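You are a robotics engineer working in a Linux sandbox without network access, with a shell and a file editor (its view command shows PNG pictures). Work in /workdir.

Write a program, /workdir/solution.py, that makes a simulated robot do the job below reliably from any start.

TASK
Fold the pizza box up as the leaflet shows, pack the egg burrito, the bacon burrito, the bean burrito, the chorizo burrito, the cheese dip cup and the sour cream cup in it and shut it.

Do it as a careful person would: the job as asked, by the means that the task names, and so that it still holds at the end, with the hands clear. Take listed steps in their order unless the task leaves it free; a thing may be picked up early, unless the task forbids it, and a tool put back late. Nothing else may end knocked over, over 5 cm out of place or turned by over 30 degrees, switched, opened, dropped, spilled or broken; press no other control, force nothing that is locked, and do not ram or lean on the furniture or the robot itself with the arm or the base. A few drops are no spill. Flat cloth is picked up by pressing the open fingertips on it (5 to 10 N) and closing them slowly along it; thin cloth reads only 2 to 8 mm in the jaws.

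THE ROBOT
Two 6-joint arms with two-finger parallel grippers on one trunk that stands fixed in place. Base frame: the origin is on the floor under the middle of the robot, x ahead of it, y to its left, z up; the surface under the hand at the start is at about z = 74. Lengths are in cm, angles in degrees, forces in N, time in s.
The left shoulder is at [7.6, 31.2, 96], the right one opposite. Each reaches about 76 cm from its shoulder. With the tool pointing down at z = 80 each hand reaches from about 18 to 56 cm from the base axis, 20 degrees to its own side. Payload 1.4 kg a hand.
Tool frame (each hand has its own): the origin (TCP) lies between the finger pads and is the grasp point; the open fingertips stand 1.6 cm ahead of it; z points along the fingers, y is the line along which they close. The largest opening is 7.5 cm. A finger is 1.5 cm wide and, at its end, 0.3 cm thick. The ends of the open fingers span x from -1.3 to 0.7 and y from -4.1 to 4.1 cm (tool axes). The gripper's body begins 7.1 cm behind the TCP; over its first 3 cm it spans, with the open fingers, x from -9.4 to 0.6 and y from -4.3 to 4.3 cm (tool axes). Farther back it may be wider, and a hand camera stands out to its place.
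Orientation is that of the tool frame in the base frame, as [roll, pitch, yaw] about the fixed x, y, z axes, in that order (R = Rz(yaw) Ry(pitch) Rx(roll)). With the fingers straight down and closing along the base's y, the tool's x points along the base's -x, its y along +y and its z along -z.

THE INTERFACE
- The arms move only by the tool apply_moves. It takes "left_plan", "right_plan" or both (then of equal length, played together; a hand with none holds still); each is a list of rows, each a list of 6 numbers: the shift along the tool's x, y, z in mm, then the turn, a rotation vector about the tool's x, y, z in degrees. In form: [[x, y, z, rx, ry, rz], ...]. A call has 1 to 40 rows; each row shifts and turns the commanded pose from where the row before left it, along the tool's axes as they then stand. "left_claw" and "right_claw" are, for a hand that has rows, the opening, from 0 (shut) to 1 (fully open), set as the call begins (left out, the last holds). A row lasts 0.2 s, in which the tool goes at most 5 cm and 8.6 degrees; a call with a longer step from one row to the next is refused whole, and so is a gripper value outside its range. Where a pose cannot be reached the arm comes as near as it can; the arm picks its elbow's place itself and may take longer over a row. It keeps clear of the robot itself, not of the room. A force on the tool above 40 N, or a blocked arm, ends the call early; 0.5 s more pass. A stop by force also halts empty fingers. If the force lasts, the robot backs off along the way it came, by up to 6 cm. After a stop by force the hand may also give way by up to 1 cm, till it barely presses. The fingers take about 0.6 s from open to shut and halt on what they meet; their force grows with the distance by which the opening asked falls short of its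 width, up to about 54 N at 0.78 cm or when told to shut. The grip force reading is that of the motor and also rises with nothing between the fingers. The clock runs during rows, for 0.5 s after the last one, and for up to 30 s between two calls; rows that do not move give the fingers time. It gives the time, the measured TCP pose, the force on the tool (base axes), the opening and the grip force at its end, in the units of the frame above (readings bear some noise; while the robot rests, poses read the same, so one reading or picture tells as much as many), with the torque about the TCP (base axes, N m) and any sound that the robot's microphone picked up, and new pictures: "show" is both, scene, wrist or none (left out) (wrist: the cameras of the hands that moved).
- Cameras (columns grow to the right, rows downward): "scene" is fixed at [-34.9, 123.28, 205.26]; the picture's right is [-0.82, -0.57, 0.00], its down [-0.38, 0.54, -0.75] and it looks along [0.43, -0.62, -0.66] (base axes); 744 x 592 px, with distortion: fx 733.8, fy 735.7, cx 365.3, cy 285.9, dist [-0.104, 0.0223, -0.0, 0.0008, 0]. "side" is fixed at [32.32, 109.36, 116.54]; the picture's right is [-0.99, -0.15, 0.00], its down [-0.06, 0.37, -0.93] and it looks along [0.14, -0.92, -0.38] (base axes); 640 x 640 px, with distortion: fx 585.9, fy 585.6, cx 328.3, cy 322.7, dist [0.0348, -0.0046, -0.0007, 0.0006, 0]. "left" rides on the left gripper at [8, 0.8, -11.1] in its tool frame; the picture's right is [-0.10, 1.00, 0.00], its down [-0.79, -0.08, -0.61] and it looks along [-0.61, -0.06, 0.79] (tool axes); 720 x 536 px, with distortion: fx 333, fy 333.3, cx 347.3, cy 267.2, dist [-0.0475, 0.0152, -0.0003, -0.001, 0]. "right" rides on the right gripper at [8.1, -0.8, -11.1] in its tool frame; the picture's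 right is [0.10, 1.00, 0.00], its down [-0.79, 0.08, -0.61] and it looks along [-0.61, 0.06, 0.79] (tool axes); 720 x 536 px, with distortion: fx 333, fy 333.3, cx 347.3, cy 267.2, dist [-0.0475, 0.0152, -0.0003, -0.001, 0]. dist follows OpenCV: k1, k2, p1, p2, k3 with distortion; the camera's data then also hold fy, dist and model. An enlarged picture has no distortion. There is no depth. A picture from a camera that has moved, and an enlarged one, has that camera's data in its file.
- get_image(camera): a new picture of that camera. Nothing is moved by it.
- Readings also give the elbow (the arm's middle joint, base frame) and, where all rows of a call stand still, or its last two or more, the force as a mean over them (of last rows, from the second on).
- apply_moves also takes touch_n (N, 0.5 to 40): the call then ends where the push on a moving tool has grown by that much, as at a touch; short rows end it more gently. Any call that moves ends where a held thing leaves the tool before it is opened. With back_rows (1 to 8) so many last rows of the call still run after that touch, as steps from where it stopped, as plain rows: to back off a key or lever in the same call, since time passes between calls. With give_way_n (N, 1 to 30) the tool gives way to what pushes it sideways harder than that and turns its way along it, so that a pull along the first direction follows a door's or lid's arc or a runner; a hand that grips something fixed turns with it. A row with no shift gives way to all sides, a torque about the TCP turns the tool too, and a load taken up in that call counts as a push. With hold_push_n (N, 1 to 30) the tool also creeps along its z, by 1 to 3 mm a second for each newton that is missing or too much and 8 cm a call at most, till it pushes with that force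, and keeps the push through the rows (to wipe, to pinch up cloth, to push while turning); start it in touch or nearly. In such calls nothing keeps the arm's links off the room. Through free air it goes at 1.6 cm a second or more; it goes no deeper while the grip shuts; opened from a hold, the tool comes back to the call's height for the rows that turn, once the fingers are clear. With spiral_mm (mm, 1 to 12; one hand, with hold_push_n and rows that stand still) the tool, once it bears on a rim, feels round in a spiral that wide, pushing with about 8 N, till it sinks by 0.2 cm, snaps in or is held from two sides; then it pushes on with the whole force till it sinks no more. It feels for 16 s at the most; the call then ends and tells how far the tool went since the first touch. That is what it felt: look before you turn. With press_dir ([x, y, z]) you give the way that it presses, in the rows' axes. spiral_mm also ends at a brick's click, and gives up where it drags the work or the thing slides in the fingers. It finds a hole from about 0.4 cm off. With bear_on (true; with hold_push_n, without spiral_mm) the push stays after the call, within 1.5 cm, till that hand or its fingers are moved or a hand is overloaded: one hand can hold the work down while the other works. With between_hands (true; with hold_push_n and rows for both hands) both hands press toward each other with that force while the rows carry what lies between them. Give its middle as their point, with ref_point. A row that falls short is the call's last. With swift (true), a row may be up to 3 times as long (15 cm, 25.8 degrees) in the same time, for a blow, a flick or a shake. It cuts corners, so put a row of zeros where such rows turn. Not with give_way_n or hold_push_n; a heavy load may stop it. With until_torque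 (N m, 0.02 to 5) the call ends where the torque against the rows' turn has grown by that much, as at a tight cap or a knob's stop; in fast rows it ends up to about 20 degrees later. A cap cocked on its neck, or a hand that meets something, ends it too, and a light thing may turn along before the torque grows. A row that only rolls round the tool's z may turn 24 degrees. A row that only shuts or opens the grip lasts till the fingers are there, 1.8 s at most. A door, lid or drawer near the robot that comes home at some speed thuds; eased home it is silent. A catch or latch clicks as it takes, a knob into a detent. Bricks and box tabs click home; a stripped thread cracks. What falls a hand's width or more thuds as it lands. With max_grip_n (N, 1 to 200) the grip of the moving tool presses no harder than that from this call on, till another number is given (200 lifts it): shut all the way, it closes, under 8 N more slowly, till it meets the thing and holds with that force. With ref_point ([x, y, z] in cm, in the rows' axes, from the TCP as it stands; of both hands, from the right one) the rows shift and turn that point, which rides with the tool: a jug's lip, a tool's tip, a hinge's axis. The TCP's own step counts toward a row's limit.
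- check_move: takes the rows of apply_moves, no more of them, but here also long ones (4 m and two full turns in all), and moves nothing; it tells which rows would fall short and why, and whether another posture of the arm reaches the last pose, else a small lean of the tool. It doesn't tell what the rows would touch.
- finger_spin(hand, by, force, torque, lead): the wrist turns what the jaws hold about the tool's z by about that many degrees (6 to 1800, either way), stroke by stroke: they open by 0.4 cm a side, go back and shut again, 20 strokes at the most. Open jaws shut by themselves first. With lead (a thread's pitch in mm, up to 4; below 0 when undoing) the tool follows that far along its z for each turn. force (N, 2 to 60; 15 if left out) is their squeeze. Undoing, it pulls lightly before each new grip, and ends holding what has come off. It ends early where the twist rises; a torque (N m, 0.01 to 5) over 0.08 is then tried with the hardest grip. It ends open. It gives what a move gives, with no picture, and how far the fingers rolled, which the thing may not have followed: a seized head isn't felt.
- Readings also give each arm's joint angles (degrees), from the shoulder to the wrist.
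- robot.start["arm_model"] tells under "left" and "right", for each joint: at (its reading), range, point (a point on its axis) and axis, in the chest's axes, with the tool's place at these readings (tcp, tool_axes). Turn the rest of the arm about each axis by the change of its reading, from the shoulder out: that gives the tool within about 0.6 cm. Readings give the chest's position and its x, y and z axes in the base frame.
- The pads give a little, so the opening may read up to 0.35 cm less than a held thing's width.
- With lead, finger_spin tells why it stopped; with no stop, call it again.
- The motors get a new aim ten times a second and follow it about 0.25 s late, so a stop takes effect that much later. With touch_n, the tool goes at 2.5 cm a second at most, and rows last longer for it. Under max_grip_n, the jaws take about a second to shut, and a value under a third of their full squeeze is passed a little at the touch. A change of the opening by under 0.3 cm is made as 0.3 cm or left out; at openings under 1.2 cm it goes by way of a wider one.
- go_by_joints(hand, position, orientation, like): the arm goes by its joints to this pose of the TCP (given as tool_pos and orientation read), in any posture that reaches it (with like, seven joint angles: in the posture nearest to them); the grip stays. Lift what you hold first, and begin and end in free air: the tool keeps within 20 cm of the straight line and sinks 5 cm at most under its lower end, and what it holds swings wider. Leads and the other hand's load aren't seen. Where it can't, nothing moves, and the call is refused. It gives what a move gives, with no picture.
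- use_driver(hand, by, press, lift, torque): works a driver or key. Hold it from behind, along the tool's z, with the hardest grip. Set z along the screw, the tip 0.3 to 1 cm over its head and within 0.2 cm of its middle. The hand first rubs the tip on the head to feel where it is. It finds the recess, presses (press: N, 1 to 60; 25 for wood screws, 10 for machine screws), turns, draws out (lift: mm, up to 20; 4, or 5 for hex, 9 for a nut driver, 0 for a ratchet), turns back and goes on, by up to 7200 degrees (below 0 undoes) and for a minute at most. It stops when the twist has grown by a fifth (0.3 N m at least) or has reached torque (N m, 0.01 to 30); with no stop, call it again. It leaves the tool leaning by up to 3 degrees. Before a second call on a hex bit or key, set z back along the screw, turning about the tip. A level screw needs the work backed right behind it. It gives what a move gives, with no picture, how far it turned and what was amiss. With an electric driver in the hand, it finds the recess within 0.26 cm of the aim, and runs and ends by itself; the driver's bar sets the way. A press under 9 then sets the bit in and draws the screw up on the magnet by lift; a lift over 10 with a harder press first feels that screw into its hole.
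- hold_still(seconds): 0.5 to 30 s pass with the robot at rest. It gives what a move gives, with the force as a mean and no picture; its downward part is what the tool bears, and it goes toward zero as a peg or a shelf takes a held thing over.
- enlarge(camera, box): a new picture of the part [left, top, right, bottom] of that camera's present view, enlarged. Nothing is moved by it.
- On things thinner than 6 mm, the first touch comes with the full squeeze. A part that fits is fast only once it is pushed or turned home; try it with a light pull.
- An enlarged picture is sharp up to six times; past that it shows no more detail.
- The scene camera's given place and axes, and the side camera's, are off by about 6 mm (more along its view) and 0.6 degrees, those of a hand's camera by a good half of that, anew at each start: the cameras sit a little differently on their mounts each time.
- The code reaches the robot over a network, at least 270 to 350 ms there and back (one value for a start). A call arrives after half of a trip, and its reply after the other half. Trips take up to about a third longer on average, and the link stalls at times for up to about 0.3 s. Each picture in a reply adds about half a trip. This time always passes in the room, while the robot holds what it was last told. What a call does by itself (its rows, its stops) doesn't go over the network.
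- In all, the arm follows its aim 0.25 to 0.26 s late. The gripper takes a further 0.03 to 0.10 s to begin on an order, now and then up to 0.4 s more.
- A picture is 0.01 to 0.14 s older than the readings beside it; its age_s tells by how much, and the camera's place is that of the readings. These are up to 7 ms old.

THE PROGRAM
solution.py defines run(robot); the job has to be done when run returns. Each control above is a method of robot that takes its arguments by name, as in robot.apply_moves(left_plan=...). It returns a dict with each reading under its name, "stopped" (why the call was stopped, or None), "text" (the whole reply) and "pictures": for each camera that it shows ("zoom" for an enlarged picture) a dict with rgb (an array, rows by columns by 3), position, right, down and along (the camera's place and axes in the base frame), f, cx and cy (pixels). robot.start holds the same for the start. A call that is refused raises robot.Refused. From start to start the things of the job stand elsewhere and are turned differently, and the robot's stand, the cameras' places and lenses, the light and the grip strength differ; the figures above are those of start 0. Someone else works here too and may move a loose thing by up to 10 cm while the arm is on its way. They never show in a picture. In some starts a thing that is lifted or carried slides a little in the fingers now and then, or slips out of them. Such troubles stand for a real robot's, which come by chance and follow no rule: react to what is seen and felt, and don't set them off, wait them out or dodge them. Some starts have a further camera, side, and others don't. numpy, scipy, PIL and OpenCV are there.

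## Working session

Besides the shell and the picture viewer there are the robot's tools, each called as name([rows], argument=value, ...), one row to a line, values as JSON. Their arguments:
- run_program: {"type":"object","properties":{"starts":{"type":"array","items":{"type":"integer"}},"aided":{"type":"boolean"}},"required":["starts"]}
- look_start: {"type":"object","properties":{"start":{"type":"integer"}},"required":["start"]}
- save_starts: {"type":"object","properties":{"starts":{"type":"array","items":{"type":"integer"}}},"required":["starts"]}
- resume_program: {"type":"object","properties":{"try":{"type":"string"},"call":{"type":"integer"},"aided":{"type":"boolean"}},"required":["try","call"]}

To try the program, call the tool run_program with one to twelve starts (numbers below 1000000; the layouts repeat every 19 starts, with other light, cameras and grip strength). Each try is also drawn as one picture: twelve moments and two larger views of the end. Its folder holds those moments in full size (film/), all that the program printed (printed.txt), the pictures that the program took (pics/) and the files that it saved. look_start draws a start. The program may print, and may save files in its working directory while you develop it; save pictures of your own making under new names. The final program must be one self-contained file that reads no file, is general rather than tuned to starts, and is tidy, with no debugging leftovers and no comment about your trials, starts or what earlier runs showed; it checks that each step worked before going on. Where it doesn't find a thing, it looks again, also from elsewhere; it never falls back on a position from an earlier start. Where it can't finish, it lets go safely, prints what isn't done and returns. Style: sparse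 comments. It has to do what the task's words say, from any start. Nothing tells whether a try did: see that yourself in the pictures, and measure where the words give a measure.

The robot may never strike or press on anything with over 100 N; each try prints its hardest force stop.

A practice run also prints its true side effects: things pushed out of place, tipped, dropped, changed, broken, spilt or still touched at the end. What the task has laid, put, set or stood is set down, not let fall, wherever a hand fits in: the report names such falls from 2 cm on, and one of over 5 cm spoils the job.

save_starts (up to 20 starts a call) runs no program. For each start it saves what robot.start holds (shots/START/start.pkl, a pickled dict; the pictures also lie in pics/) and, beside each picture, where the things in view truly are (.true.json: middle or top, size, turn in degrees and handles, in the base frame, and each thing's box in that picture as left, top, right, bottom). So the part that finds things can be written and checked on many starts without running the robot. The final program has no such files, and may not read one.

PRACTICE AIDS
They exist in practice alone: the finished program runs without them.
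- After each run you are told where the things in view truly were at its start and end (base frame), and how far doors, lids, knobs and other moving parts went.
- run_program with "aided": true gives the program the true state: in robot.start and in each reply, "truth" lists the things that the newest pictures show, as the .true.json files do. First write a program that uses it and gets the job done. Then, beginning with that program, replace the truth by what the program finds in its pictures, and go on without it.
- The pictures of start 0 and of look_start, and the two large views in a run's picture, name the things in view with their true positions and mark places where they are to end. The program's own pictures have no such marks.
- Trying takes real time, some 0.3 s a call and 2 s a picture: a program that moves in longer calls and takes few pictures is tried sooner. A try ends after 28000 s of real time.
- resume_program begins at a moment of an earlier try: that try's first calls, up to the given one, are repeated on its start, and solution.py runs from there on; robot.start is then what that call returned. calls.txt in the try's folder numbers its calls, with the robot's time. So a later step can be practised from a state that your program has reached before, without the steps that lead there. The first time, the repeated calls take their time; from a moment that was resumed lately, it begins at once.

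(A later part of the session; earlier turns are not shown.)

```bash
cd /workdir; wc -l dev/src/*.py dev/*.py; cat solution.py; ls runs | tail -5
```

```text
   147 dev/src/1_geom.py
   311 dev/src/2_vision.py
   159 dev/src/3_arm.py
   217 dev/src/4_cell.py
   187 dev/src/5_eyes.py
   230 dev/src/6_hands.py
   188 dev/src/7_tray.py
   136 dev/src/8_lid.py
   132 dev/src/9_pack.py
    84 dev/src/z_job.py
   111 dev/aid.py
    10 dev/chk.py
  1809 dev/core.py
    28 dev/data.py
    30 dev/dry.py
     9 dev/ed.py
    15 dev/evf.py
    16 dev/evi.py
    50 dev/fitc.py
    18 dev/fitk.py
    22 dev/kin.py
    20 dev/lab.py
   211 dev/lib0.py
     2 dev/mk.py
    14 dev/mont.py
   282 dev/ops.py
    14 dev/rect.py
    20 dev/top.py
    33 dev/viz.py
  4505 total
import sys; sys.path.insert(0,'/workdir/dev')
from aid import *
def run(robot):
    s=J(robot); s.peek=('lock_front',); s.stages('explore','fold_tray')
072_start5
073_start10
073_start5
074_start10
074_start3
```

```bash
cd /workdir; cat dev/src/1_geom.py dev/src/3_arm.py
```

```text
"""Fold the pizza box as the leaflet shows, pack four burritos and two cups, and shut it."""
import math
import re
from collections import namedtuple

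import cv2
import numpy as np
from scipy.optimize import least_squares
from scipy.spatial.transform import Rotation

TABLE = 74.0
U, V, UP = np.eye(3)
DOWN = np.diag([-1., 1., -1.])
TIP = np.array([-.3, 0., 1.6])
BURRITOS = ('egg burrito', 'bacon burrito', 'bean burrito', 'chorizo burrito')
CUPS = ('cheese dip cup', 'sour cream cup')
SIZES = {**{name: np.array([11.2, 4.2, 3.6]) for name in BURRITOS}, **{name: np.array([4.4, 4.4, 3.5]) for name in CUPS}}


class Failed(Exception):
    """A step did not work."""


# ---------------------------------------------------------------- geometry

def turn(axis, degrees):
    v = np.asarray(axis, float) * np.radians(degrees)[..., None]
    return Rotation.from_rotvec(v.reshape(-1, 3)).as_matrix().reshape(*v.shape[:-1], 3, 3)


def rotvec(R):
    return np.degrees(Rotation.from_matrix(R.reshape(-1, 3, 3)).as_rotvec()).reshape(*R.shape[:-2], 3)


def pose(p=(0, 0, 0), R=np.eye(3)):
    p = np.asarray(p, float)
    T = np.zeros((*np.broadcast_shapes(p.shape[:-1], R.shape[:-2]), 4, 4))
    T[..., :3, :3], T[..., :3, 3], T[..., 3, 3] = R, p, 1
    return T


def pos(T):
    return T[..., :3, 3]


def rot(T):
    return T[..., :3, :3]


def spin(R, v):
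    return (R @ np.asarray(v, float)[..., None])[..., 0]


def at(T, p):
    return (p @ rot(T).T if T.ndim == 2 else spin(rot(T), p)) + pos(T)


def inverse(T):
    R = np.swapaxes(rot(T), -1, -2)
    return pose(-spin(R, pos(T)), R)


def norm(v):
    return np.linalg.norm(v, axis=-1)


def unit(v):
    return v / np.maximum(norm(v), 1e-9)[..., None]


def touch(point, R, spot=TIP):
    """The tool pose that puts a spot of the tool on the point."""
    return pose(np.asarray(point, float) - spin(R, spot), R)


def blend(A, B, share):
    share = np.asarray(share, float)[..., None]
    change = rotvec(np.swapaxes(rot(A), -1, -2) @ rot(B))
    return pose(pos(A) + (pos(B) - pos(A)) * share, rot(A) @ turn(change * share, 1.))


def flat(x, y, yaw, z=TABLE):
    return pose(np.stack(np.broadcast_arrays(x, y, z), -1), turn(UP, yaw))


def yaw_of(T):
    return math.degrees(math.atan2(T[1, 0], T[0, 0]))


def sin(degrees):
    return np.sin(np.radians(degrees))


def cos(degrees):
    return np.cos(np.radians(degrees))


def grid(*values):
    return [g.ravel().astype(float) for g in np.meshgrid(*values, indexing='ij')]


# ---------------------------------------------------------------- the blank

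def mirrored(half):
    return half + [(-x, y) for x, y in half[::-1]]


def flipped(outline):
    return [(-x, y) for x, y in outline[::-1]]


EAR = [(.35, 0), (5.45, 0), (5.45, 4.1), (4.4, 6.), (.35, 6.)]
WING = [(.45, 0), (19.8, 0), (18., 4.65), (5.8, 4.65), (4.1, 4), (2.55, 3), (1.4, 2), (.7, 1)]
# panel: parent, hinge point and heading on the parent, outline (along the hinge, outward)
PANELS = {
    'base': (None, (0, 0), 0, mirrored([(10.15, -10.66), (10.15, 10.66)])),
    'far side': ('base', (10.15, 0), -90, mirrored([(10.3, 0), (10.3, 5.55)])),
    'near side': ('base', (-10.15, 0), 90, mirrored([(10.3, 0), (10.3, 5.55)])),
    'far front ear': ('far side', (10.3, 0), -90, flipped(EAR)),
    'far back ear': ('far side', (-10.3, 0), 90, EAR),
    'near front ear': ('near side', (-10.3, 0), 90, EAR),
    'near back ear': ('near side', (10.3, 0), -90, flipped(EAR)),
    'front': ('base', (0, -10.66), 180, mirrored([(10.25, 0), (10.25, 5.48)])),
    'top': ('front', (0, 5.48), 0, mirrored([(10., 0), (10., .7)])),
    'inner': ('top', (0, .7), 0, mirrored([(9.9, 0), (9.7, 5.3)])),
    'back': ('base', (0, 10.66), 0, mirrored([(10.25, 0), (10.25, 5.5)])),
    'lid': ('back', (0, 5.5), 0, mirrored([(9.7, 0), (9.7, 20.3)])),
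    'far wing': ('lid', (9.7, 0), -90, flipped(WING)),
    'near wing': ('lid', (-9.7, 0), 90, WING),
    'flap': ('lid', (0, 20.3), 0, mirrored([(9.1, 0), (7.9, 4.75)])),
}
NAMES = list(PANELS)
SIDES, WINGS = ('near side', 'far side'), ('near wing', 'far wing')
FRONT_EARS, BACK_EARS = ('near front ear', 'far front ear'), ('near back ear', 'far back ear')
FRONT, LID = ('front', 'top', 'inner'), ('back', 'lid', 'flap', *WINGS)
CARD = .15
MOUNTS = np.array([flat(*hinge, heading, 0 if parent else CARD) for parent, hinge, heading, _ in PANELS.values()])
OUTLINES = [np.array(panel[3], float) for panel in PANELS.values()]


def panel_frames(angles):
    """The panels' frames in the box frame (u away from the robot, v toward the lid)."""
    frames = MOUNTS @ pose(R=turn(U, angles))
    for i, (parent, *_) in enumerate(PANELS.values()):
        if parent:
            frames[..., i, :, :] = frames[..., NAMES.index(parent), :, :] @ frames[..., i, :, :]
    return frames
# ---------------------------------------------------------------- the arms

LOWEST = np.array([-148, -88, 2, -88, 2, -118.])
HIGHEST = np.array([173, 118, 175, 88, 178, 118.])
STIFFNESS = np.array([80, 80, 80, 10, 10, 10.])  # N m per radian
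FRICTION = np.array([.25, .8, .55, .55, .5, .4])  # degrees by which a moving joint trails
FLANGE = np.array([[0, 0, 1.], [0, 1, 0], [-1, 0, 0]])
# Balls (x, y, z, radius) that cover a finger, the rest of the hand, and the links behind it.
FINGER = np.array([(-.3, .2, 1., .6), (-.4, .5, -.8, .9), (-.8, 1., -3, 1.3), (-3, .6, -3.8, 1.1),
                   (-1, 1.5, -6, 1.6), (-4.4, 1.5, -6.3, 1.6), (-7.8, 1.5, -6.8, 1.5)])
HAND = np.array([(x, y, -9, 2.) for x in (-7.8, -4.4, -1) for y in (-2.8, 2.8)]
                + [(-4.4, 0, -12, 3.8), (-4.4, 0, -16.6, 3.8), (4, 0, -11.5, 1.3), (9.2, .8, -12, 2.7)])
LINKS = {3: np.array([(0, 0, 0, 4.4), (7.2, 0, 4.8, 4.4)]),
         2: np.array([(0, 0, 0, 5.2), (3, 0, 6, 4.6)] + [(x, 0, 6, 4.8) for x in (8, 12, 16, 20)]),
         1: np.array([(0, 0, z, 5.) for z in (11, 16, 21)])}
TIP_BALLS, FINGER_BALLS, HAND_BALLS = 4, 2 * len(FINGER), 2 * len(FINGER) + len(HAND)


class Arm:
    """Kinematics and give of one arm, and what was last asked of it."""

    def __init__(self, name):
        self.name, self.side = name, 1 if name == 'left' else -1
        self.base = np.array([6., 30. * self.side, 96.])
        self.aim = self.sent = self.reading = None
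        self.opening, self.grip, self.twist = 7.5, 0., np.zeros(3)
        self.trail = np.zeros(6)
        self.offsets = np.zeros(6)  # true joint angles less their readings
        self.bias = np.zeros(3)  # what the last picture showed of the error that is left
        self.shift = np.zeros(3)  # the camera's place less its given place
        self.white = np.array([.1, 0, 0, 0])  # how the camera sees the table
        self.load, self.mount, self.astray = None, None, False

    @property
    def pose(self):
        return pose(self.bias) @ self.true(self.reading)

    @property
    def goal(self):
        return pose(self.bias) @ self.true(self.aim)

    def true(self, reading, offsets=None):
        return self.links(self.joints(reading)[0] + (self.offsets if offsets is None else offsets))[-1]

    def as_read(self, T):
        return self.links(self.joints(pose(-self.bias) @ T)[0] - self.offsets)[-1]

    def bearing(self, p):
        return np.degrees(np.arctan2(p[..., 1] - self.base[1], p[..., 0] - self.base[0]))

    def joints(self, T):
        """The joint angles for tool poses, and the degrees left to the nearest limit."""
        wrist = at(T, (-4.4, 0, -16.63))
        swing = self.bearing(wrist)
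        R = turn(UP, -swing) @ rot(T)
        yaw = np.degrees(np.arcsin(np.clip(R[..., 1, 2], -1, 1)))
        pitch = np.degrees(np.arctan2(-R[..., 2, 2], R[..., 0, 2]))
        left = np.swapaxes(turn(V, pitch) @ turn(UP, yaw) @ FLANGE, -1, -2) @ R
        roll = np.degrees(np.arctan2(left[..., 1, 0], left[..., 0, 0]))
        out = norm((wrist - self.base)[..., :2]) - 2 - 7.4 * cos(pitch)
        high = wrist[..., 2] - self.base[2] + 7.4 * sin(pitch)
        upper, fore, span = 26.4, math.hypot(24.5, 6), np.hypot(out, high)
        lift = np.degrees(np.arctan2(high, out)
                          + np.arccos(np.clip((upper ** 2 + span ** 2 - fore ** 2) / (2 * upper * span), -1, 1)))
        drop = np.degrees(np.arctan2(high - upper * sin(lift), out - upper * cos(lift)) - math.atan2(6, 24.5))
        q = np.stack([-self.side * swing, 90 - lift, lift - drop, pitch + drop,
                      90 + self.side * yaw, -self.side * roll], -1)
        read = q - self.offsets
        return q, np.minimum(4 * (upper + fore - span) - 4, np.minimum(read - LOWEST, HIGHEST - read).min(-1))

    def links(self, q):
        """The frames of the six joints and of the tool."""
        steps = [pose(self.base, turn(UP, -self.side * q[..., 0])), pose((2, 0, 0), turn(V, q[..., 1])),
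                 pose((0, 0, 26.4), turn(V, q[..., 2] - 90)), pose((24.5, 0, 6), turn(V, q[..., 3])),
                 pose((7.4, 0, 0), turn(UP, self.side * (q[..., 4] - 90)) @ FLANGE),
                 pose(R=turn(UP, -self.side * q[..., 5])), pose((4.4, 0, 16.63))]
        frames = steps[:1]
        for step in steps[1:]:
            frames.append(frames[-1] @ step)
        return frames

    def levers(self, q, point):
        """The joints' torques for each newton along x, y and z at the point."""
        axes = (-self.side * UP, V, V, V, -self.side * U, -self.side * UP)
        return np.stack([np.cross(spin(rot(frame), axis), (point - pos(frame)) / 100)
                         for frame, axis in zip(self.links(q), axes)], -2)

    def pushing(self, T, force, spot=TIP):
        """The pose to ask for, so that the soft arm stays at T while a spot of the tool pushes with the force."""
        q, give = self.give(T, force, spot)
        return self.links(q + give * borne(give)[..., None])[-1]

    def give(self, T, force, spot=TIP):
        q = self.joints(T)[0]
        return q, np.degrees(spin(self.levers(q, at(T, spot)), force) / STIFFNESS)

    def force(self):
        """The push at the fingertips, from how far the joints fall short."""
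        q, weight = self.joints(self.reading)[0], 1 / np.array([.4, .7, 1., .1, .1, .1])
        torque = np.radians(self.joints(self.aim)[0] - q) * STIFFNESS
        return np.linalg.lstsq(self.levers(q, at(self.reading, TIP)) * weight[:, None], torque * weight, rcond=None)[0]

    def balls(self, q, opening):
        frames = self.links(q)
        fingers = np.stack([(FINGER + [0, opening / 2, 0, 0]) * [1, side, 1, 1] for side in (-1, 1)], 1).reshape(-1, 4)
        parts = [(frames[-1], fingers), (frames[-1], HAND * [1, self.side, 1, 1])]
        parts += [(frames[i], balls) for i, balls in LINKS.items()]
        if self.load is not None:
            parts.append((frames[-1], self.load))
        middles = [balls[:, :3] @ np.swapaxes(rot(T), -1, -2) + pos(T)[..., None, :] for T, balls in parts]
        return np.concatenate(middles, -2), np.concatenate([balls[:, 3] for _, balls in parts])


def borne(give):
    """The share of a force that the wrist bears without stalling."""
    return 10 / np.maximum(abs(give[..., 3:]).max(-1), 10)


def block_gap(middles, radii, block):
    frame, half = block
    return (norm(np.maximum(abs((middles - pos(frame)) @ rot(frame)) - half, 0)) - radii).min(-1)


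def ball_gap(middles, radii, others, other_radii):
    squares = (middles ** 2).sum(-1)[..., None] + (others ** 2).sum(-1) - 2 * middles @ others.T
    return (np.sqrt(np.maximum(squares, 0)) - radii[:, None] - other_radii).min((-1, -2))


def upright(heading, lean=0., toward=0.):
    """The tool pointing down with its camera toward the heading, then leant to point toward another one."""
    return turn(spin(turn(UP, toward), -V), lean) @ turn(UP, np.asarray(heading, float) + 180) @ DOWN


def stances(leans=(0, 12, 24, 36), step=30):
    heading, lean, toward = grid(range(0, 360, step), leans, range(0, 360, 30))
    keep = (lean > 0) | (toward == 0)
    return upright(heading[keep], lean[keep], toward[keep]), lean[keep]


CROSSBAR = pose((4, 0, 83.75)), np.array([12.6, 45, 2.75])


def calibrate(arms, sightings, place):
    """Set the joints' offsets from views of the box and their fits. Gives the box's place."""
    slop = np.diag(np.square([.4, .4, .4, .2, .2, .2]))
    weights = [np.linalg.cholesky(np.linalg.inv(fit.doubt[ERROR, ERROR] + slop)).T for _, fit in sightings]

    def misses(x):
        parts = [x[:12] / np.tile([.6, 2.5, 2.5, 4, 3, 3], 2), (x[12:] - place[[0, 1, 5]]) / 4]
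        for (view, fit), weight in zip(sightings, weights):
            tool = view.arm.true(view.reading, x[:12].reshape(2, 6)[arms.index(view.arm)])
            error = inverse(view.tool) @ box_pose(fit.state[PLACE]) @ inverse(flat(*x[12:])) @ tool
            parts.append(weight @ (np.concatenate([rotvec(rot(error)), pos(error)]) - fit.state[ERROR]))
        return np.concatenate(parts)

    x = least_squares(misses, np.concatenate([np.zeros(12), place[[0, 1, 5]]]), loss='soft_l1', max_nfev=15).x
    for arm, offsets in zip(arms, x[:12].reshape(2, 6)):
        arm.offsets = offsets
    return place_of(x[12:])
```

```bash
cd /workdir; cat dev/src/2_vision.py
```

```text
# ---------------------------------------------------------------- pictures

class View:
    """A picture from a hand's camera."""

    def __init__(self, picture, arm):
        axes = np.column_stack([picture['right'], picture['down'], picture['along']])
        self.arm, self.reading, self.opening = arm, arm.reading, arm.opening
        self.given = inverse(arm.reading) @ pose(picture['position'], Rotation.from_matrix(axes).as_matrix())
        self.locate()
        self.focus = np.array([picture['f'], picture.get('fy') or picture['f']])
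        self.middle = np.array([picture['cx'], picture['cy']])
        self.dist = np.zeros(5) if picture.get('dist') is None else np.asarray(picture['dist'], float)
        smooth = cv2.GaussianBlur(np.asarray(picture['rgb'], np.float32), (0, 0), .9) + 4
        self.light = np.log(smooth.mean(2))
        self.light -= np.percentile(self.light[::8, ::8], 85)
        self.warmth = np.log(smooth[..., 0] / smooth[..., 2])
        green = np.log(smooth[..., 1] ** 2 / (smooth[..., 0] * smooth[..., 2]))
        rough = cv2.GaussianBlur(np.minimum(np.hypot(*np.gradient(self.light)), .08), (0, 0), 2.5)
        self.looks = np.stack([self.warmth, green, self.light, rough], -1).astype(np.float16)

    def locate(self):
        self.tool, self.mount = self.arm.true(self.reading), pose(self.arm.shift) @ self.given

    def hide(self, middles, radii):
        height, width = self.light.shape
        rays = unit(self.rays(np.stack(np.meshgrid(np.arange(2., width, 4), np.arange(2., height, 4)), -1)))
        middles = at(inverse(self.camera()), middles)
        ahead = middles[:, 2] > radii
        hidden = (rays @ middles[ahead].T > np.sqrt(norm(middles[ahead]) ** 2 - radii[ahead] ** 2)).any(-1)
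        self.looks[cv2.resize(hidden.astype(np.uint8), (width, height), interpolation=cv2.INTER_NEAREST) > 0] = np.nan

    def sample(self, points):
        """Warmth, greenness, light and roughness at the points; NaN where they are not in view."""
        local = at(inverse(self.camera()), points)
        pixels = self.pixels(local)
        seen = self.inside(pixels, 1) & (local[..., 2] > 3)
        x, y = np.moveaxis(np.where(seen[..., None], pixels + .5, 0).astype(int), -1, 0)
        return np.moveaxis(np.where(seen[..., None], self.looks[y, x] - self.arm.white, np.nan), -1, 0)

    def card(self, points):
        """1 where card is seen, -1 where the table is, and 0 where neither."""
        warmth, green, light, _ = self.sample(points)
        return np.where((light > -.85) & (warmth < .8) & (abs(green) < .5), np.clip((warmth - .17) / .1, -1, 1), 0)

    def camera(self, error=np.zeros(6)):
        return self.tool @ small_pose(error) @ self.mount

    def pixels(self, p):
        """Where points in the camera's frame appear."""
        xy = np.clip(p[..., :2] / np.maximum(p[..., 2:], 1e-3), -1.6, 1.6)
        x, y, r2 = xy[..., 0], xy[..., 1], (xy ** 2).sum(-1)
        k1, k2, p1, p2, k3 = self.dist[:5]
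        skew = np.stack([2 * p1 * x * y + p2 * (r2 + 2 * x * x), p1 * (r2 + 2 * y * y) + 2 * p2 * x * y], -1)
        return (xy * (1 + r2 * (k1 + r2 * (k2 + r2 * k3)))[..., None] + skew) * self.focus + self.middle

    def rays(self, pixels):
        ray = np.concatenate([(pixels - self.middle) / self.focus, np.ones_like(pixels[..., :1], float)], -1)
        for _ in range(6):
            ray[..., :2] += (pixels - self.pixels(ray)) / self.focus
        return ray

    def inside(self, pixels, rim=3):
        return ((pixels > rim) & (pixels < np.array(self.light.shape[::-1]) - 1 - rim)).all(-1)

    @staticmethod
    def read(image, pixels):
        pixels = pixels.astype(np.float32)
        return cv2.remap(image, pixels[..., 0], pixels[..., 1], cv2.INTER_LINEAR, borderMode=cv2.BORDER_REPLICATE)


def small_pose(error):
    return pose(error[..., 3:], turn(error[..., :3], 1.))


def edge_samples(step=.45):
    panel, point, along = [], [], []
    for i, outline in enumerate(OUTLINES):
        for a, b in zip(outline, np.roll(outline, -1, 0)):
            count = max(1, round(norm(b - a) / step))
            for share in (np.arange(count) + .5) / count:
                panel.append(i)
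                point.append([*(a + (b - a) * share), 0])
                along.append([*unit(b - a), 0])
    return np.array(panel), np.array(point), np.array(along)


EDGE_PANEL, EDGE_POINT, EDGE_ALONG = edge_samples()
# A state is: the camera's error (6), the box's x, y, z, its tilts and yaw, and the panels' angles.
ERROR, PLACE, ANGLES = slice(0, 6), slice(6, 12), slice(12, None)


def box_pose(place):
    return pose(place[..., :3], turn(UP, place[..., 5]) @ turn(U, place[..., 3]) @ turn(V, place[..., 4]))


def place_of(spot):
    return np.array([spot[0], spot[1], TABLE, 0, 0, spot[2]], float)


def frames_in_camera(view, state):
    box = inverse(view.camera(state[..., ERROR])) @ box_pose(state[..., PLACE])
    return box[..., None, :, :] @ panel_frames(state[..., ANGLES])


def card_depth(frames, rays):
    """How far along each ray from the camera it meets card, in lengths of the ray."""
    depth = np.full(len(rays), np.inf)
    for back, outline in zip(inverse(frames), OUTLINES):
        eye, way = pos(back), rays @ rot(back).T
        far = -eye[2] / np.where(abs(way[:, 2]) < 1e-9, 1e-9, way[:, 2])
        offset = (eye + way * far[:, None])[:, None, :2] - outline
        side = unit(np.roll(outline, -1, 0) - outline)
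        within = (side[:, 0] * offset[..., 1] - side[:, 1] * offset[..., 0] > -.05).all(1)
        depth = np.where(within & (far > 0), np.minimum(depth, far), depth)
    return depth


def outline_in_view(view, frames):
    """The edge samples that stand against the background: panel, point on it, pixel and outward direction."""
    own = frames[EDGE_PANEL]
    point = at(own, EDGE_POINT)
    across = unit(np.cross(spin(rot(own), EDGE_ALONG), point))
    across *= np.sign((across * spin(rot(own), np.cross(EDGE_ALONG, UP))).sum(1))[:, None]
    local = EDGE_POINT + UP * CARD * np.sign((across * own[:, :3, 2]).sum(1))[:, None]
    point = at(own, local)
    pixel = view.pixels(point)
    tangent = unit(view.pixels(point + .1 * spin(rot(own), EDGE_ALONG)) - pixel)
    normal = tangent[:, ::-1] * [1, -1]
    normal *= np.sign((normal * (view.pixels(point + .1 * across) - pixel)).sum(1))[:, None]
    free = np.isinf(card_depth(frames, point + .12 * across)) & np.isinf(card_depth(frames, point + .6 * across))
    keep = free & (point[:, 2] > 3) & view.inside(pixel)
    return EDGE_PANEL[keep], local[keep], pixel[keep], normal[keep]


def card_edges(view, pixel, normal, reach):
    """How much each place along the normals looks like the step from card to table, and whether it can be seen."""
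    steps = np.arange(-reach - 2, reach + 3.)
    line = pixel[:, None] + normal[:, None] * steps[:, None]
    warmth, light = view.read(view.warmth, line), view.read(view.light, line)
    seen = view.inside(line[:, 4:]) & (light[:, 4:] > -.85)
    return np.clip((warmth[:, :-4] - warmth[:, 4:] - .1) / .25, 0, 2) * seen, seen


Fit = namedtuple('Fit', 'state doubt agree disagree')


def fit_box(view, start, spread, widths=(24, 16, 11, 7, 5, 3.5, 2.5, 2, 1.6)):
    """The state near the start that lays the box's outline on the picture."""
    state, free = start.copy(), np.flatnonzero(spread)
    agree = disagree = 0
    normal_matrix = np.diag(spread[free] ** -2.)
    for width in widths:
        panel, local, pixel, normal = outline_in_view(view, frames_in_camera(view, state))
        if len(panel) < 10:
            break
        reach = int(width * 2.5) + 2
        steps = np.arange(-reach, reach + 1.)
        edge, seen = card_edges(view, pixel, normal, reach)
        peak = (edge ** .5 * np.exp(-.5 * (steps / width) ** 2)).argmax(1)
        near = edge ** 2 * (abs(steps - steps[peak, None]) <= 4)
        offset = near @ steps / (near.sum(1) + 1e-9)
        strength = np.minimum(np.sqrt(near.max(1)), 1)
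        trials = np.tile(state, (len(free) + 1, 1))
        trials[np.arange(len(free)) + 1, free] += .02
        moved = view.pixels(at(frames_in_camera(view, trials)[:, panel], local))
        slope = ((moved[1:] - moved[0]) * normal).sum(-1).T / .02
        change = np.zeros(len(free))
        for _ in range(5):
            miss = offset - slope @ change
            weight = strength / (1 + (miss / width) ** 2) ** 2 / (width * 1.5) ** 2
            normal_matrix = slope.T @ (slope * weight[:, None]) + np.diag(spread[free] ** -2.)
            change = np.linalg.solve(normal_matrix, slope.T @ (weight * offset) + (start - state)[free] / spread[free] ** 2)
        state[free] += change
        good = (strength > .3) & (abs(miss) < 2)
        agree, disagree = good.sum(), (~good & seen[:, reach]).sum()
    doubt = np.zeros((len(state), len(state)))
    doubt[np.ix_(free, free)] = np.linalg.inv(normal_matrix)
    return Fit(state, doubt, agree, disagree)


def mount_shift(view):
    """How far a hand's camera sits from its given place, from the two fingertips seen against the table."""
    tips = np.array([(.5, side * (view.opening / 2 + .18), 1.6) for side in (-1, 1)])
    seen = []
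    for x, y in view.pixels(at(inverse(view.given), tips)).astype(int):
        patch = np.exp(view.light[y - 30:y + 40, x - 30:x + 30])
        ground, finger = np.median(patch[:12]), np.percentile(patch[-20:], 15)
        if finger > .6 * ground or patch[:12].min() < .75 * ground:
            return None
        rows, columns = np.nonzero(patch < (ground + finger) / 2)
        seen.append((x - 30 + columns[rows < rows.min() + 4].mean(), y - 30 + rows.min() - .5))
    rays = unit(view.rays(np.array(seen)) @ rot(view.given).T)
    sideways = np.eye(3) - rays[:, :, None] * rays[:, None]
    shift = np.linalg.solve(sideways.sum(0) + .005 * np.eye(3), spin(sideways, tips - pos(view.given)).sum(0))
    return shift if norm(shift) < 1.6 else None


def summit(score, spots, steps):
    """The best of the spots (x, y, yaw), refined, and its score."""
    around = np.column_stack(grid(*[np.arange(-2, 3) if step else [0] for step in steps]))
    for scale in (.5, .2, .08, 0):
        scores = np.concatenate([score(flat(*part.T)[:, None]) for part in np.array_split(spots, len(spots) // 3000 + 1)])
        best = spots[scores > scores.max() - .01 * abs(scores.max()) - 1e-9].mean(0) if scale < .5 else spots[scores.argmax()]
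        spots = best + around * steps * scale
    return best, scores.max()


CELL = .3
PATCH = np.column_stack(grid(range(-160, 160), range(-160, 160), [0])).reshape(320, 320, 3) * CELL
CORNERS = np.array([np.pad(np.pad(outline, ((0, 8 - len(outline)), (0, 0)), 'edge'), ((0, 0), (0, 1))) for outline in OUTLINES])


def cover_box(views, start, spread, random):
    """The box's place and angles, near the start, at which it hides most card and least table from the views."""
    middle, free = np.array([*start[:2], TABLE]) + V * 6, np.flatnonzero(spread)
    eyes = [pos(view.camera()) for view in views]
    cards = [(view.card(PATCH + middle) * np.minimum(35 / norm(PATCH + middle - eye), 1) ** 2 * CELL ** 2).astype(np.float32)
             for view, eye in zip(views, eyes)]

    def costs(states):
        total = 2 * np.log1p(((states - start)[:, free] / spread[free]) ** 2).sum(1)
        corners = at((box_pose(states[:, :6])[:, None] @ panel_frames(states[:, 6:]))[:, :, None], CORNERS)
        for card, eye in zip(cards, eyes):
            ground = eye + (corners - eye) * (eye[2] - TABLE) / np.maximum(eye[2] - corners[..., 2:], 2)
            for i, outlines in enumerate((((ground - middle)[..., [1, 0]] / CELL + 160) * 16).astype(np.int32, order='C')):
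                mask = np.zeros(card.shape, np.uint8)
                for outline in outlines:
                    cv2.fillConvexPoly(mask, outline, 1, shift=4)
                total[i] -= cv2.mean(card, mask)[0] * cv2.countNonZero(mask)
        return total

    pool = np.tile(start, (40, 1))
    pool[1:] += spread * random.normal(size=pool[1:].shape) * random.uniform(.5, 4, (39, 1))
    pool[:, 6:] = np.clip(pool[:, 6:], 0, 130)
    cost = costs(pool)
    for _ in range(70):
        best, one, other = pool[np.argsort(cost)[random.integers(6, size=40)]], *pool[random.integers(40, size=(2, 40))]
        trials = np.where(random.random(pool.shape) < .7, pool + (best - pool + one - other) * random.uniform(.3, .9, (40, 1)), pool)
        jumps = spread * random.standard_cauchy(pool.shape) * (random.random(pool.shape) < .5 / len(free))
        trials = np.where(random.random(pool.shape) < .02, start, trials + np.clip(jumps, -10 * spread, 10 * spread))
        trials[:, 6:] = np.clip(trials[:, 6:], 0, 130)
        trial_cost = costs(trials)
        pool[trial_cost < cost], cost = trials[trial_cost < cost], np.minimum(cost, trial_cost)
    return pool[cost.argmin()]


LEAFLET = pose(R=turn(V, -60))
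SKETCHES = np.array([(h, a, 0) for h in (22.6, 14.2) for a in (15.2, 5, -5.3, -15.6)] + [(5.2, a, 0) for a in (15.2, 2.5, -13.1)])


def find_leaflet(views):
    """The leaflet's foot from its eleven sketches, and how many of them the best view shows."""
    points = at(LEAFLET, (SKETCHES + np.array([0, 4.7, -4.7])[:, None, None] * V).reshape(-1, 3))

    def counts(T):
        warmth = np.array([view.sample(at(T, points))[0] for view in views]).reshape(len(views), -1, 3, len(SKETCHES))
        return np.nansum(np.clip((warmth[:, :, 0] - warmth[:, :, 1:].max(2)) / .2, -.5, 1), -1)

    spots = np.column_stack(grid(np.arange(44, 88, 1.5), np.arange(-30, 31, 1.5), range(-30, 31, 5)))
    spot = summit(lambda T: counts(T).sum(0), spots, (1.5, 1.5, 5))[0]
    return spot, counts(flat(*spot)[None, None]).max()


# Warmth and greenness of each thing's colour.
TINTS = dict(zip(BURRITOS + CUPS, np.array([(1.15, .95), (.93, -.92), (-.16, 1.1), (1.2, .16), (1.1, .8), (-.05, .03)])))
LABEL = np.column_stack(grid((-1.9, -.7, .7, 1.9), (-1.1, 0, 1.1), [1.6]))
FOIL = np.column_stack(grid((2.8, 3.7, 4.6), (-1.2, 0, 1.2), [1.3]))
BESIDE = np.column_stack(grid((-4.5, -3, -1.5, 0, 1.5, 3, 4.5), (-2.7, 2.7), [0]))
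RING = spin(turn(UP, np.arange(0, 360, 22.5)), U)


def tinted(name, warmth, green):
    along = (warmth * TINTS[name][0] + green * TINTS[name][1]) / norm(TINTS[name]) ** 2
    across = abs(warmth * TINTS[name][1] - green * TINTS[name][0]) / norm(TINTS[name]) ** 2
    return np.clip((along - .4) * 5, 0, 1) * np.clip((.4 * along - across) * 10, 0, 1)


def likeness(view, name, T):
    """How much the view looks like the thing at each pose (1 at most)."""
    if name in BURRITOS:
        eye = at(inverse(T), pos(view.camera())) - UP * 1.8
        T = T @ pose(UP * 1.8, turn(U, -np.degrees(np.arctan2(eye[..., 1], eye[..., 2]))))
        label, beside, *ends = (view.sample(at(T, points)) for points in (LABEL, BESIDE, FOIL, FOIL * [-1, 1, 1]))
        parts = [tinted(name, *label[:2]), 1 - np.maximum(np.clip(beside[3] / .05, 0, 1), tinted(name, *beside[:2])) * .5]
        parts += [np.clip(foil[3] / .025, 0, 1) * (abs(foil[0]) < .3) * (abs(foil[1]) < .3) for foil in ends]
    else:
        middle, top, groove, rim, beside, far = (view.sample(at(T, RING * radius + UP * 3.5)) for radius in (.6, 1.4, 1.87, 2.1, 2.55, 5))
        if name == CUPS[0]:
            inner, step = tinted(name, *top[:2]) * tinted(name, *middle[:2]), np.clip((top[0] - rim[0]) / .8, 0, 1)
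        else:
            inner = (abs(top[0]) < .2) * np.clip(2.6 + top[2] * 4, 0, 1) * np.clip(1.5 - abs(top[2] - np.roll(middle[2], 8, -1)) / .08, 0, 1)
            step = (.8 + .15 * np.clip((rim[2] - beside[2] - rim[0] + beside[0]) / .15, -1, 1)
                    + .15 * np.clip((top[2] + rim[2] - 2 * groove[2]) / .1, -1, 1))
        edge = np.clip((np.minimum(rim[3], np.roll(rim[3], 8, -1)) - .003) / .009, 0, 1)
        parts = [inner, step, edge, edge, 1 - np.clip(far[3] / .04, 0, 1) * .7]
    counts = [np.maximum(np.isfinite(part).sum(-1), .8 * part.shape[-1]) for part in parts]
    return np.prod([np.maximum(np.nansum(part, -1) / count, 0) for part, count in zip(parts, counts)], 0)


def find_item(view, name, middle, reach):
    """The spot (x, y, yaw) within reach of the middle where the view shows the thing best, and how well."""
    x, y = grid(*[np.arange(m - r, m + r, .6) for m, r in zip(middle, np.broadcast_to(reach, 2))])
    tops = np.column_stack([x, y, x * 0 + TABLE + 3.4])
    warmth, green, light, _ = view.sample(tops)
    coloured = (abs(warmth) < .2) & (light > -.5) if name == CUPS[1] else tinted(name, warmth, green) > .3
    likely = np.flatnonzero(coloured & (unit(pos(view.camera()) - tops)[:, 2] > .45))
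    if not len(likely):
        return np.array([*middle[:2], 0.]), 0.
    spots = np.array([(x[i], y[i], yaw) for i in likely for yaw in (range(0, 180, 15) if name in BURRITOS else [0])])
    return summit(lambda T: likeness(view, name, T), spots, (.6, .6, 15 * (name in BURRITOS)))
```

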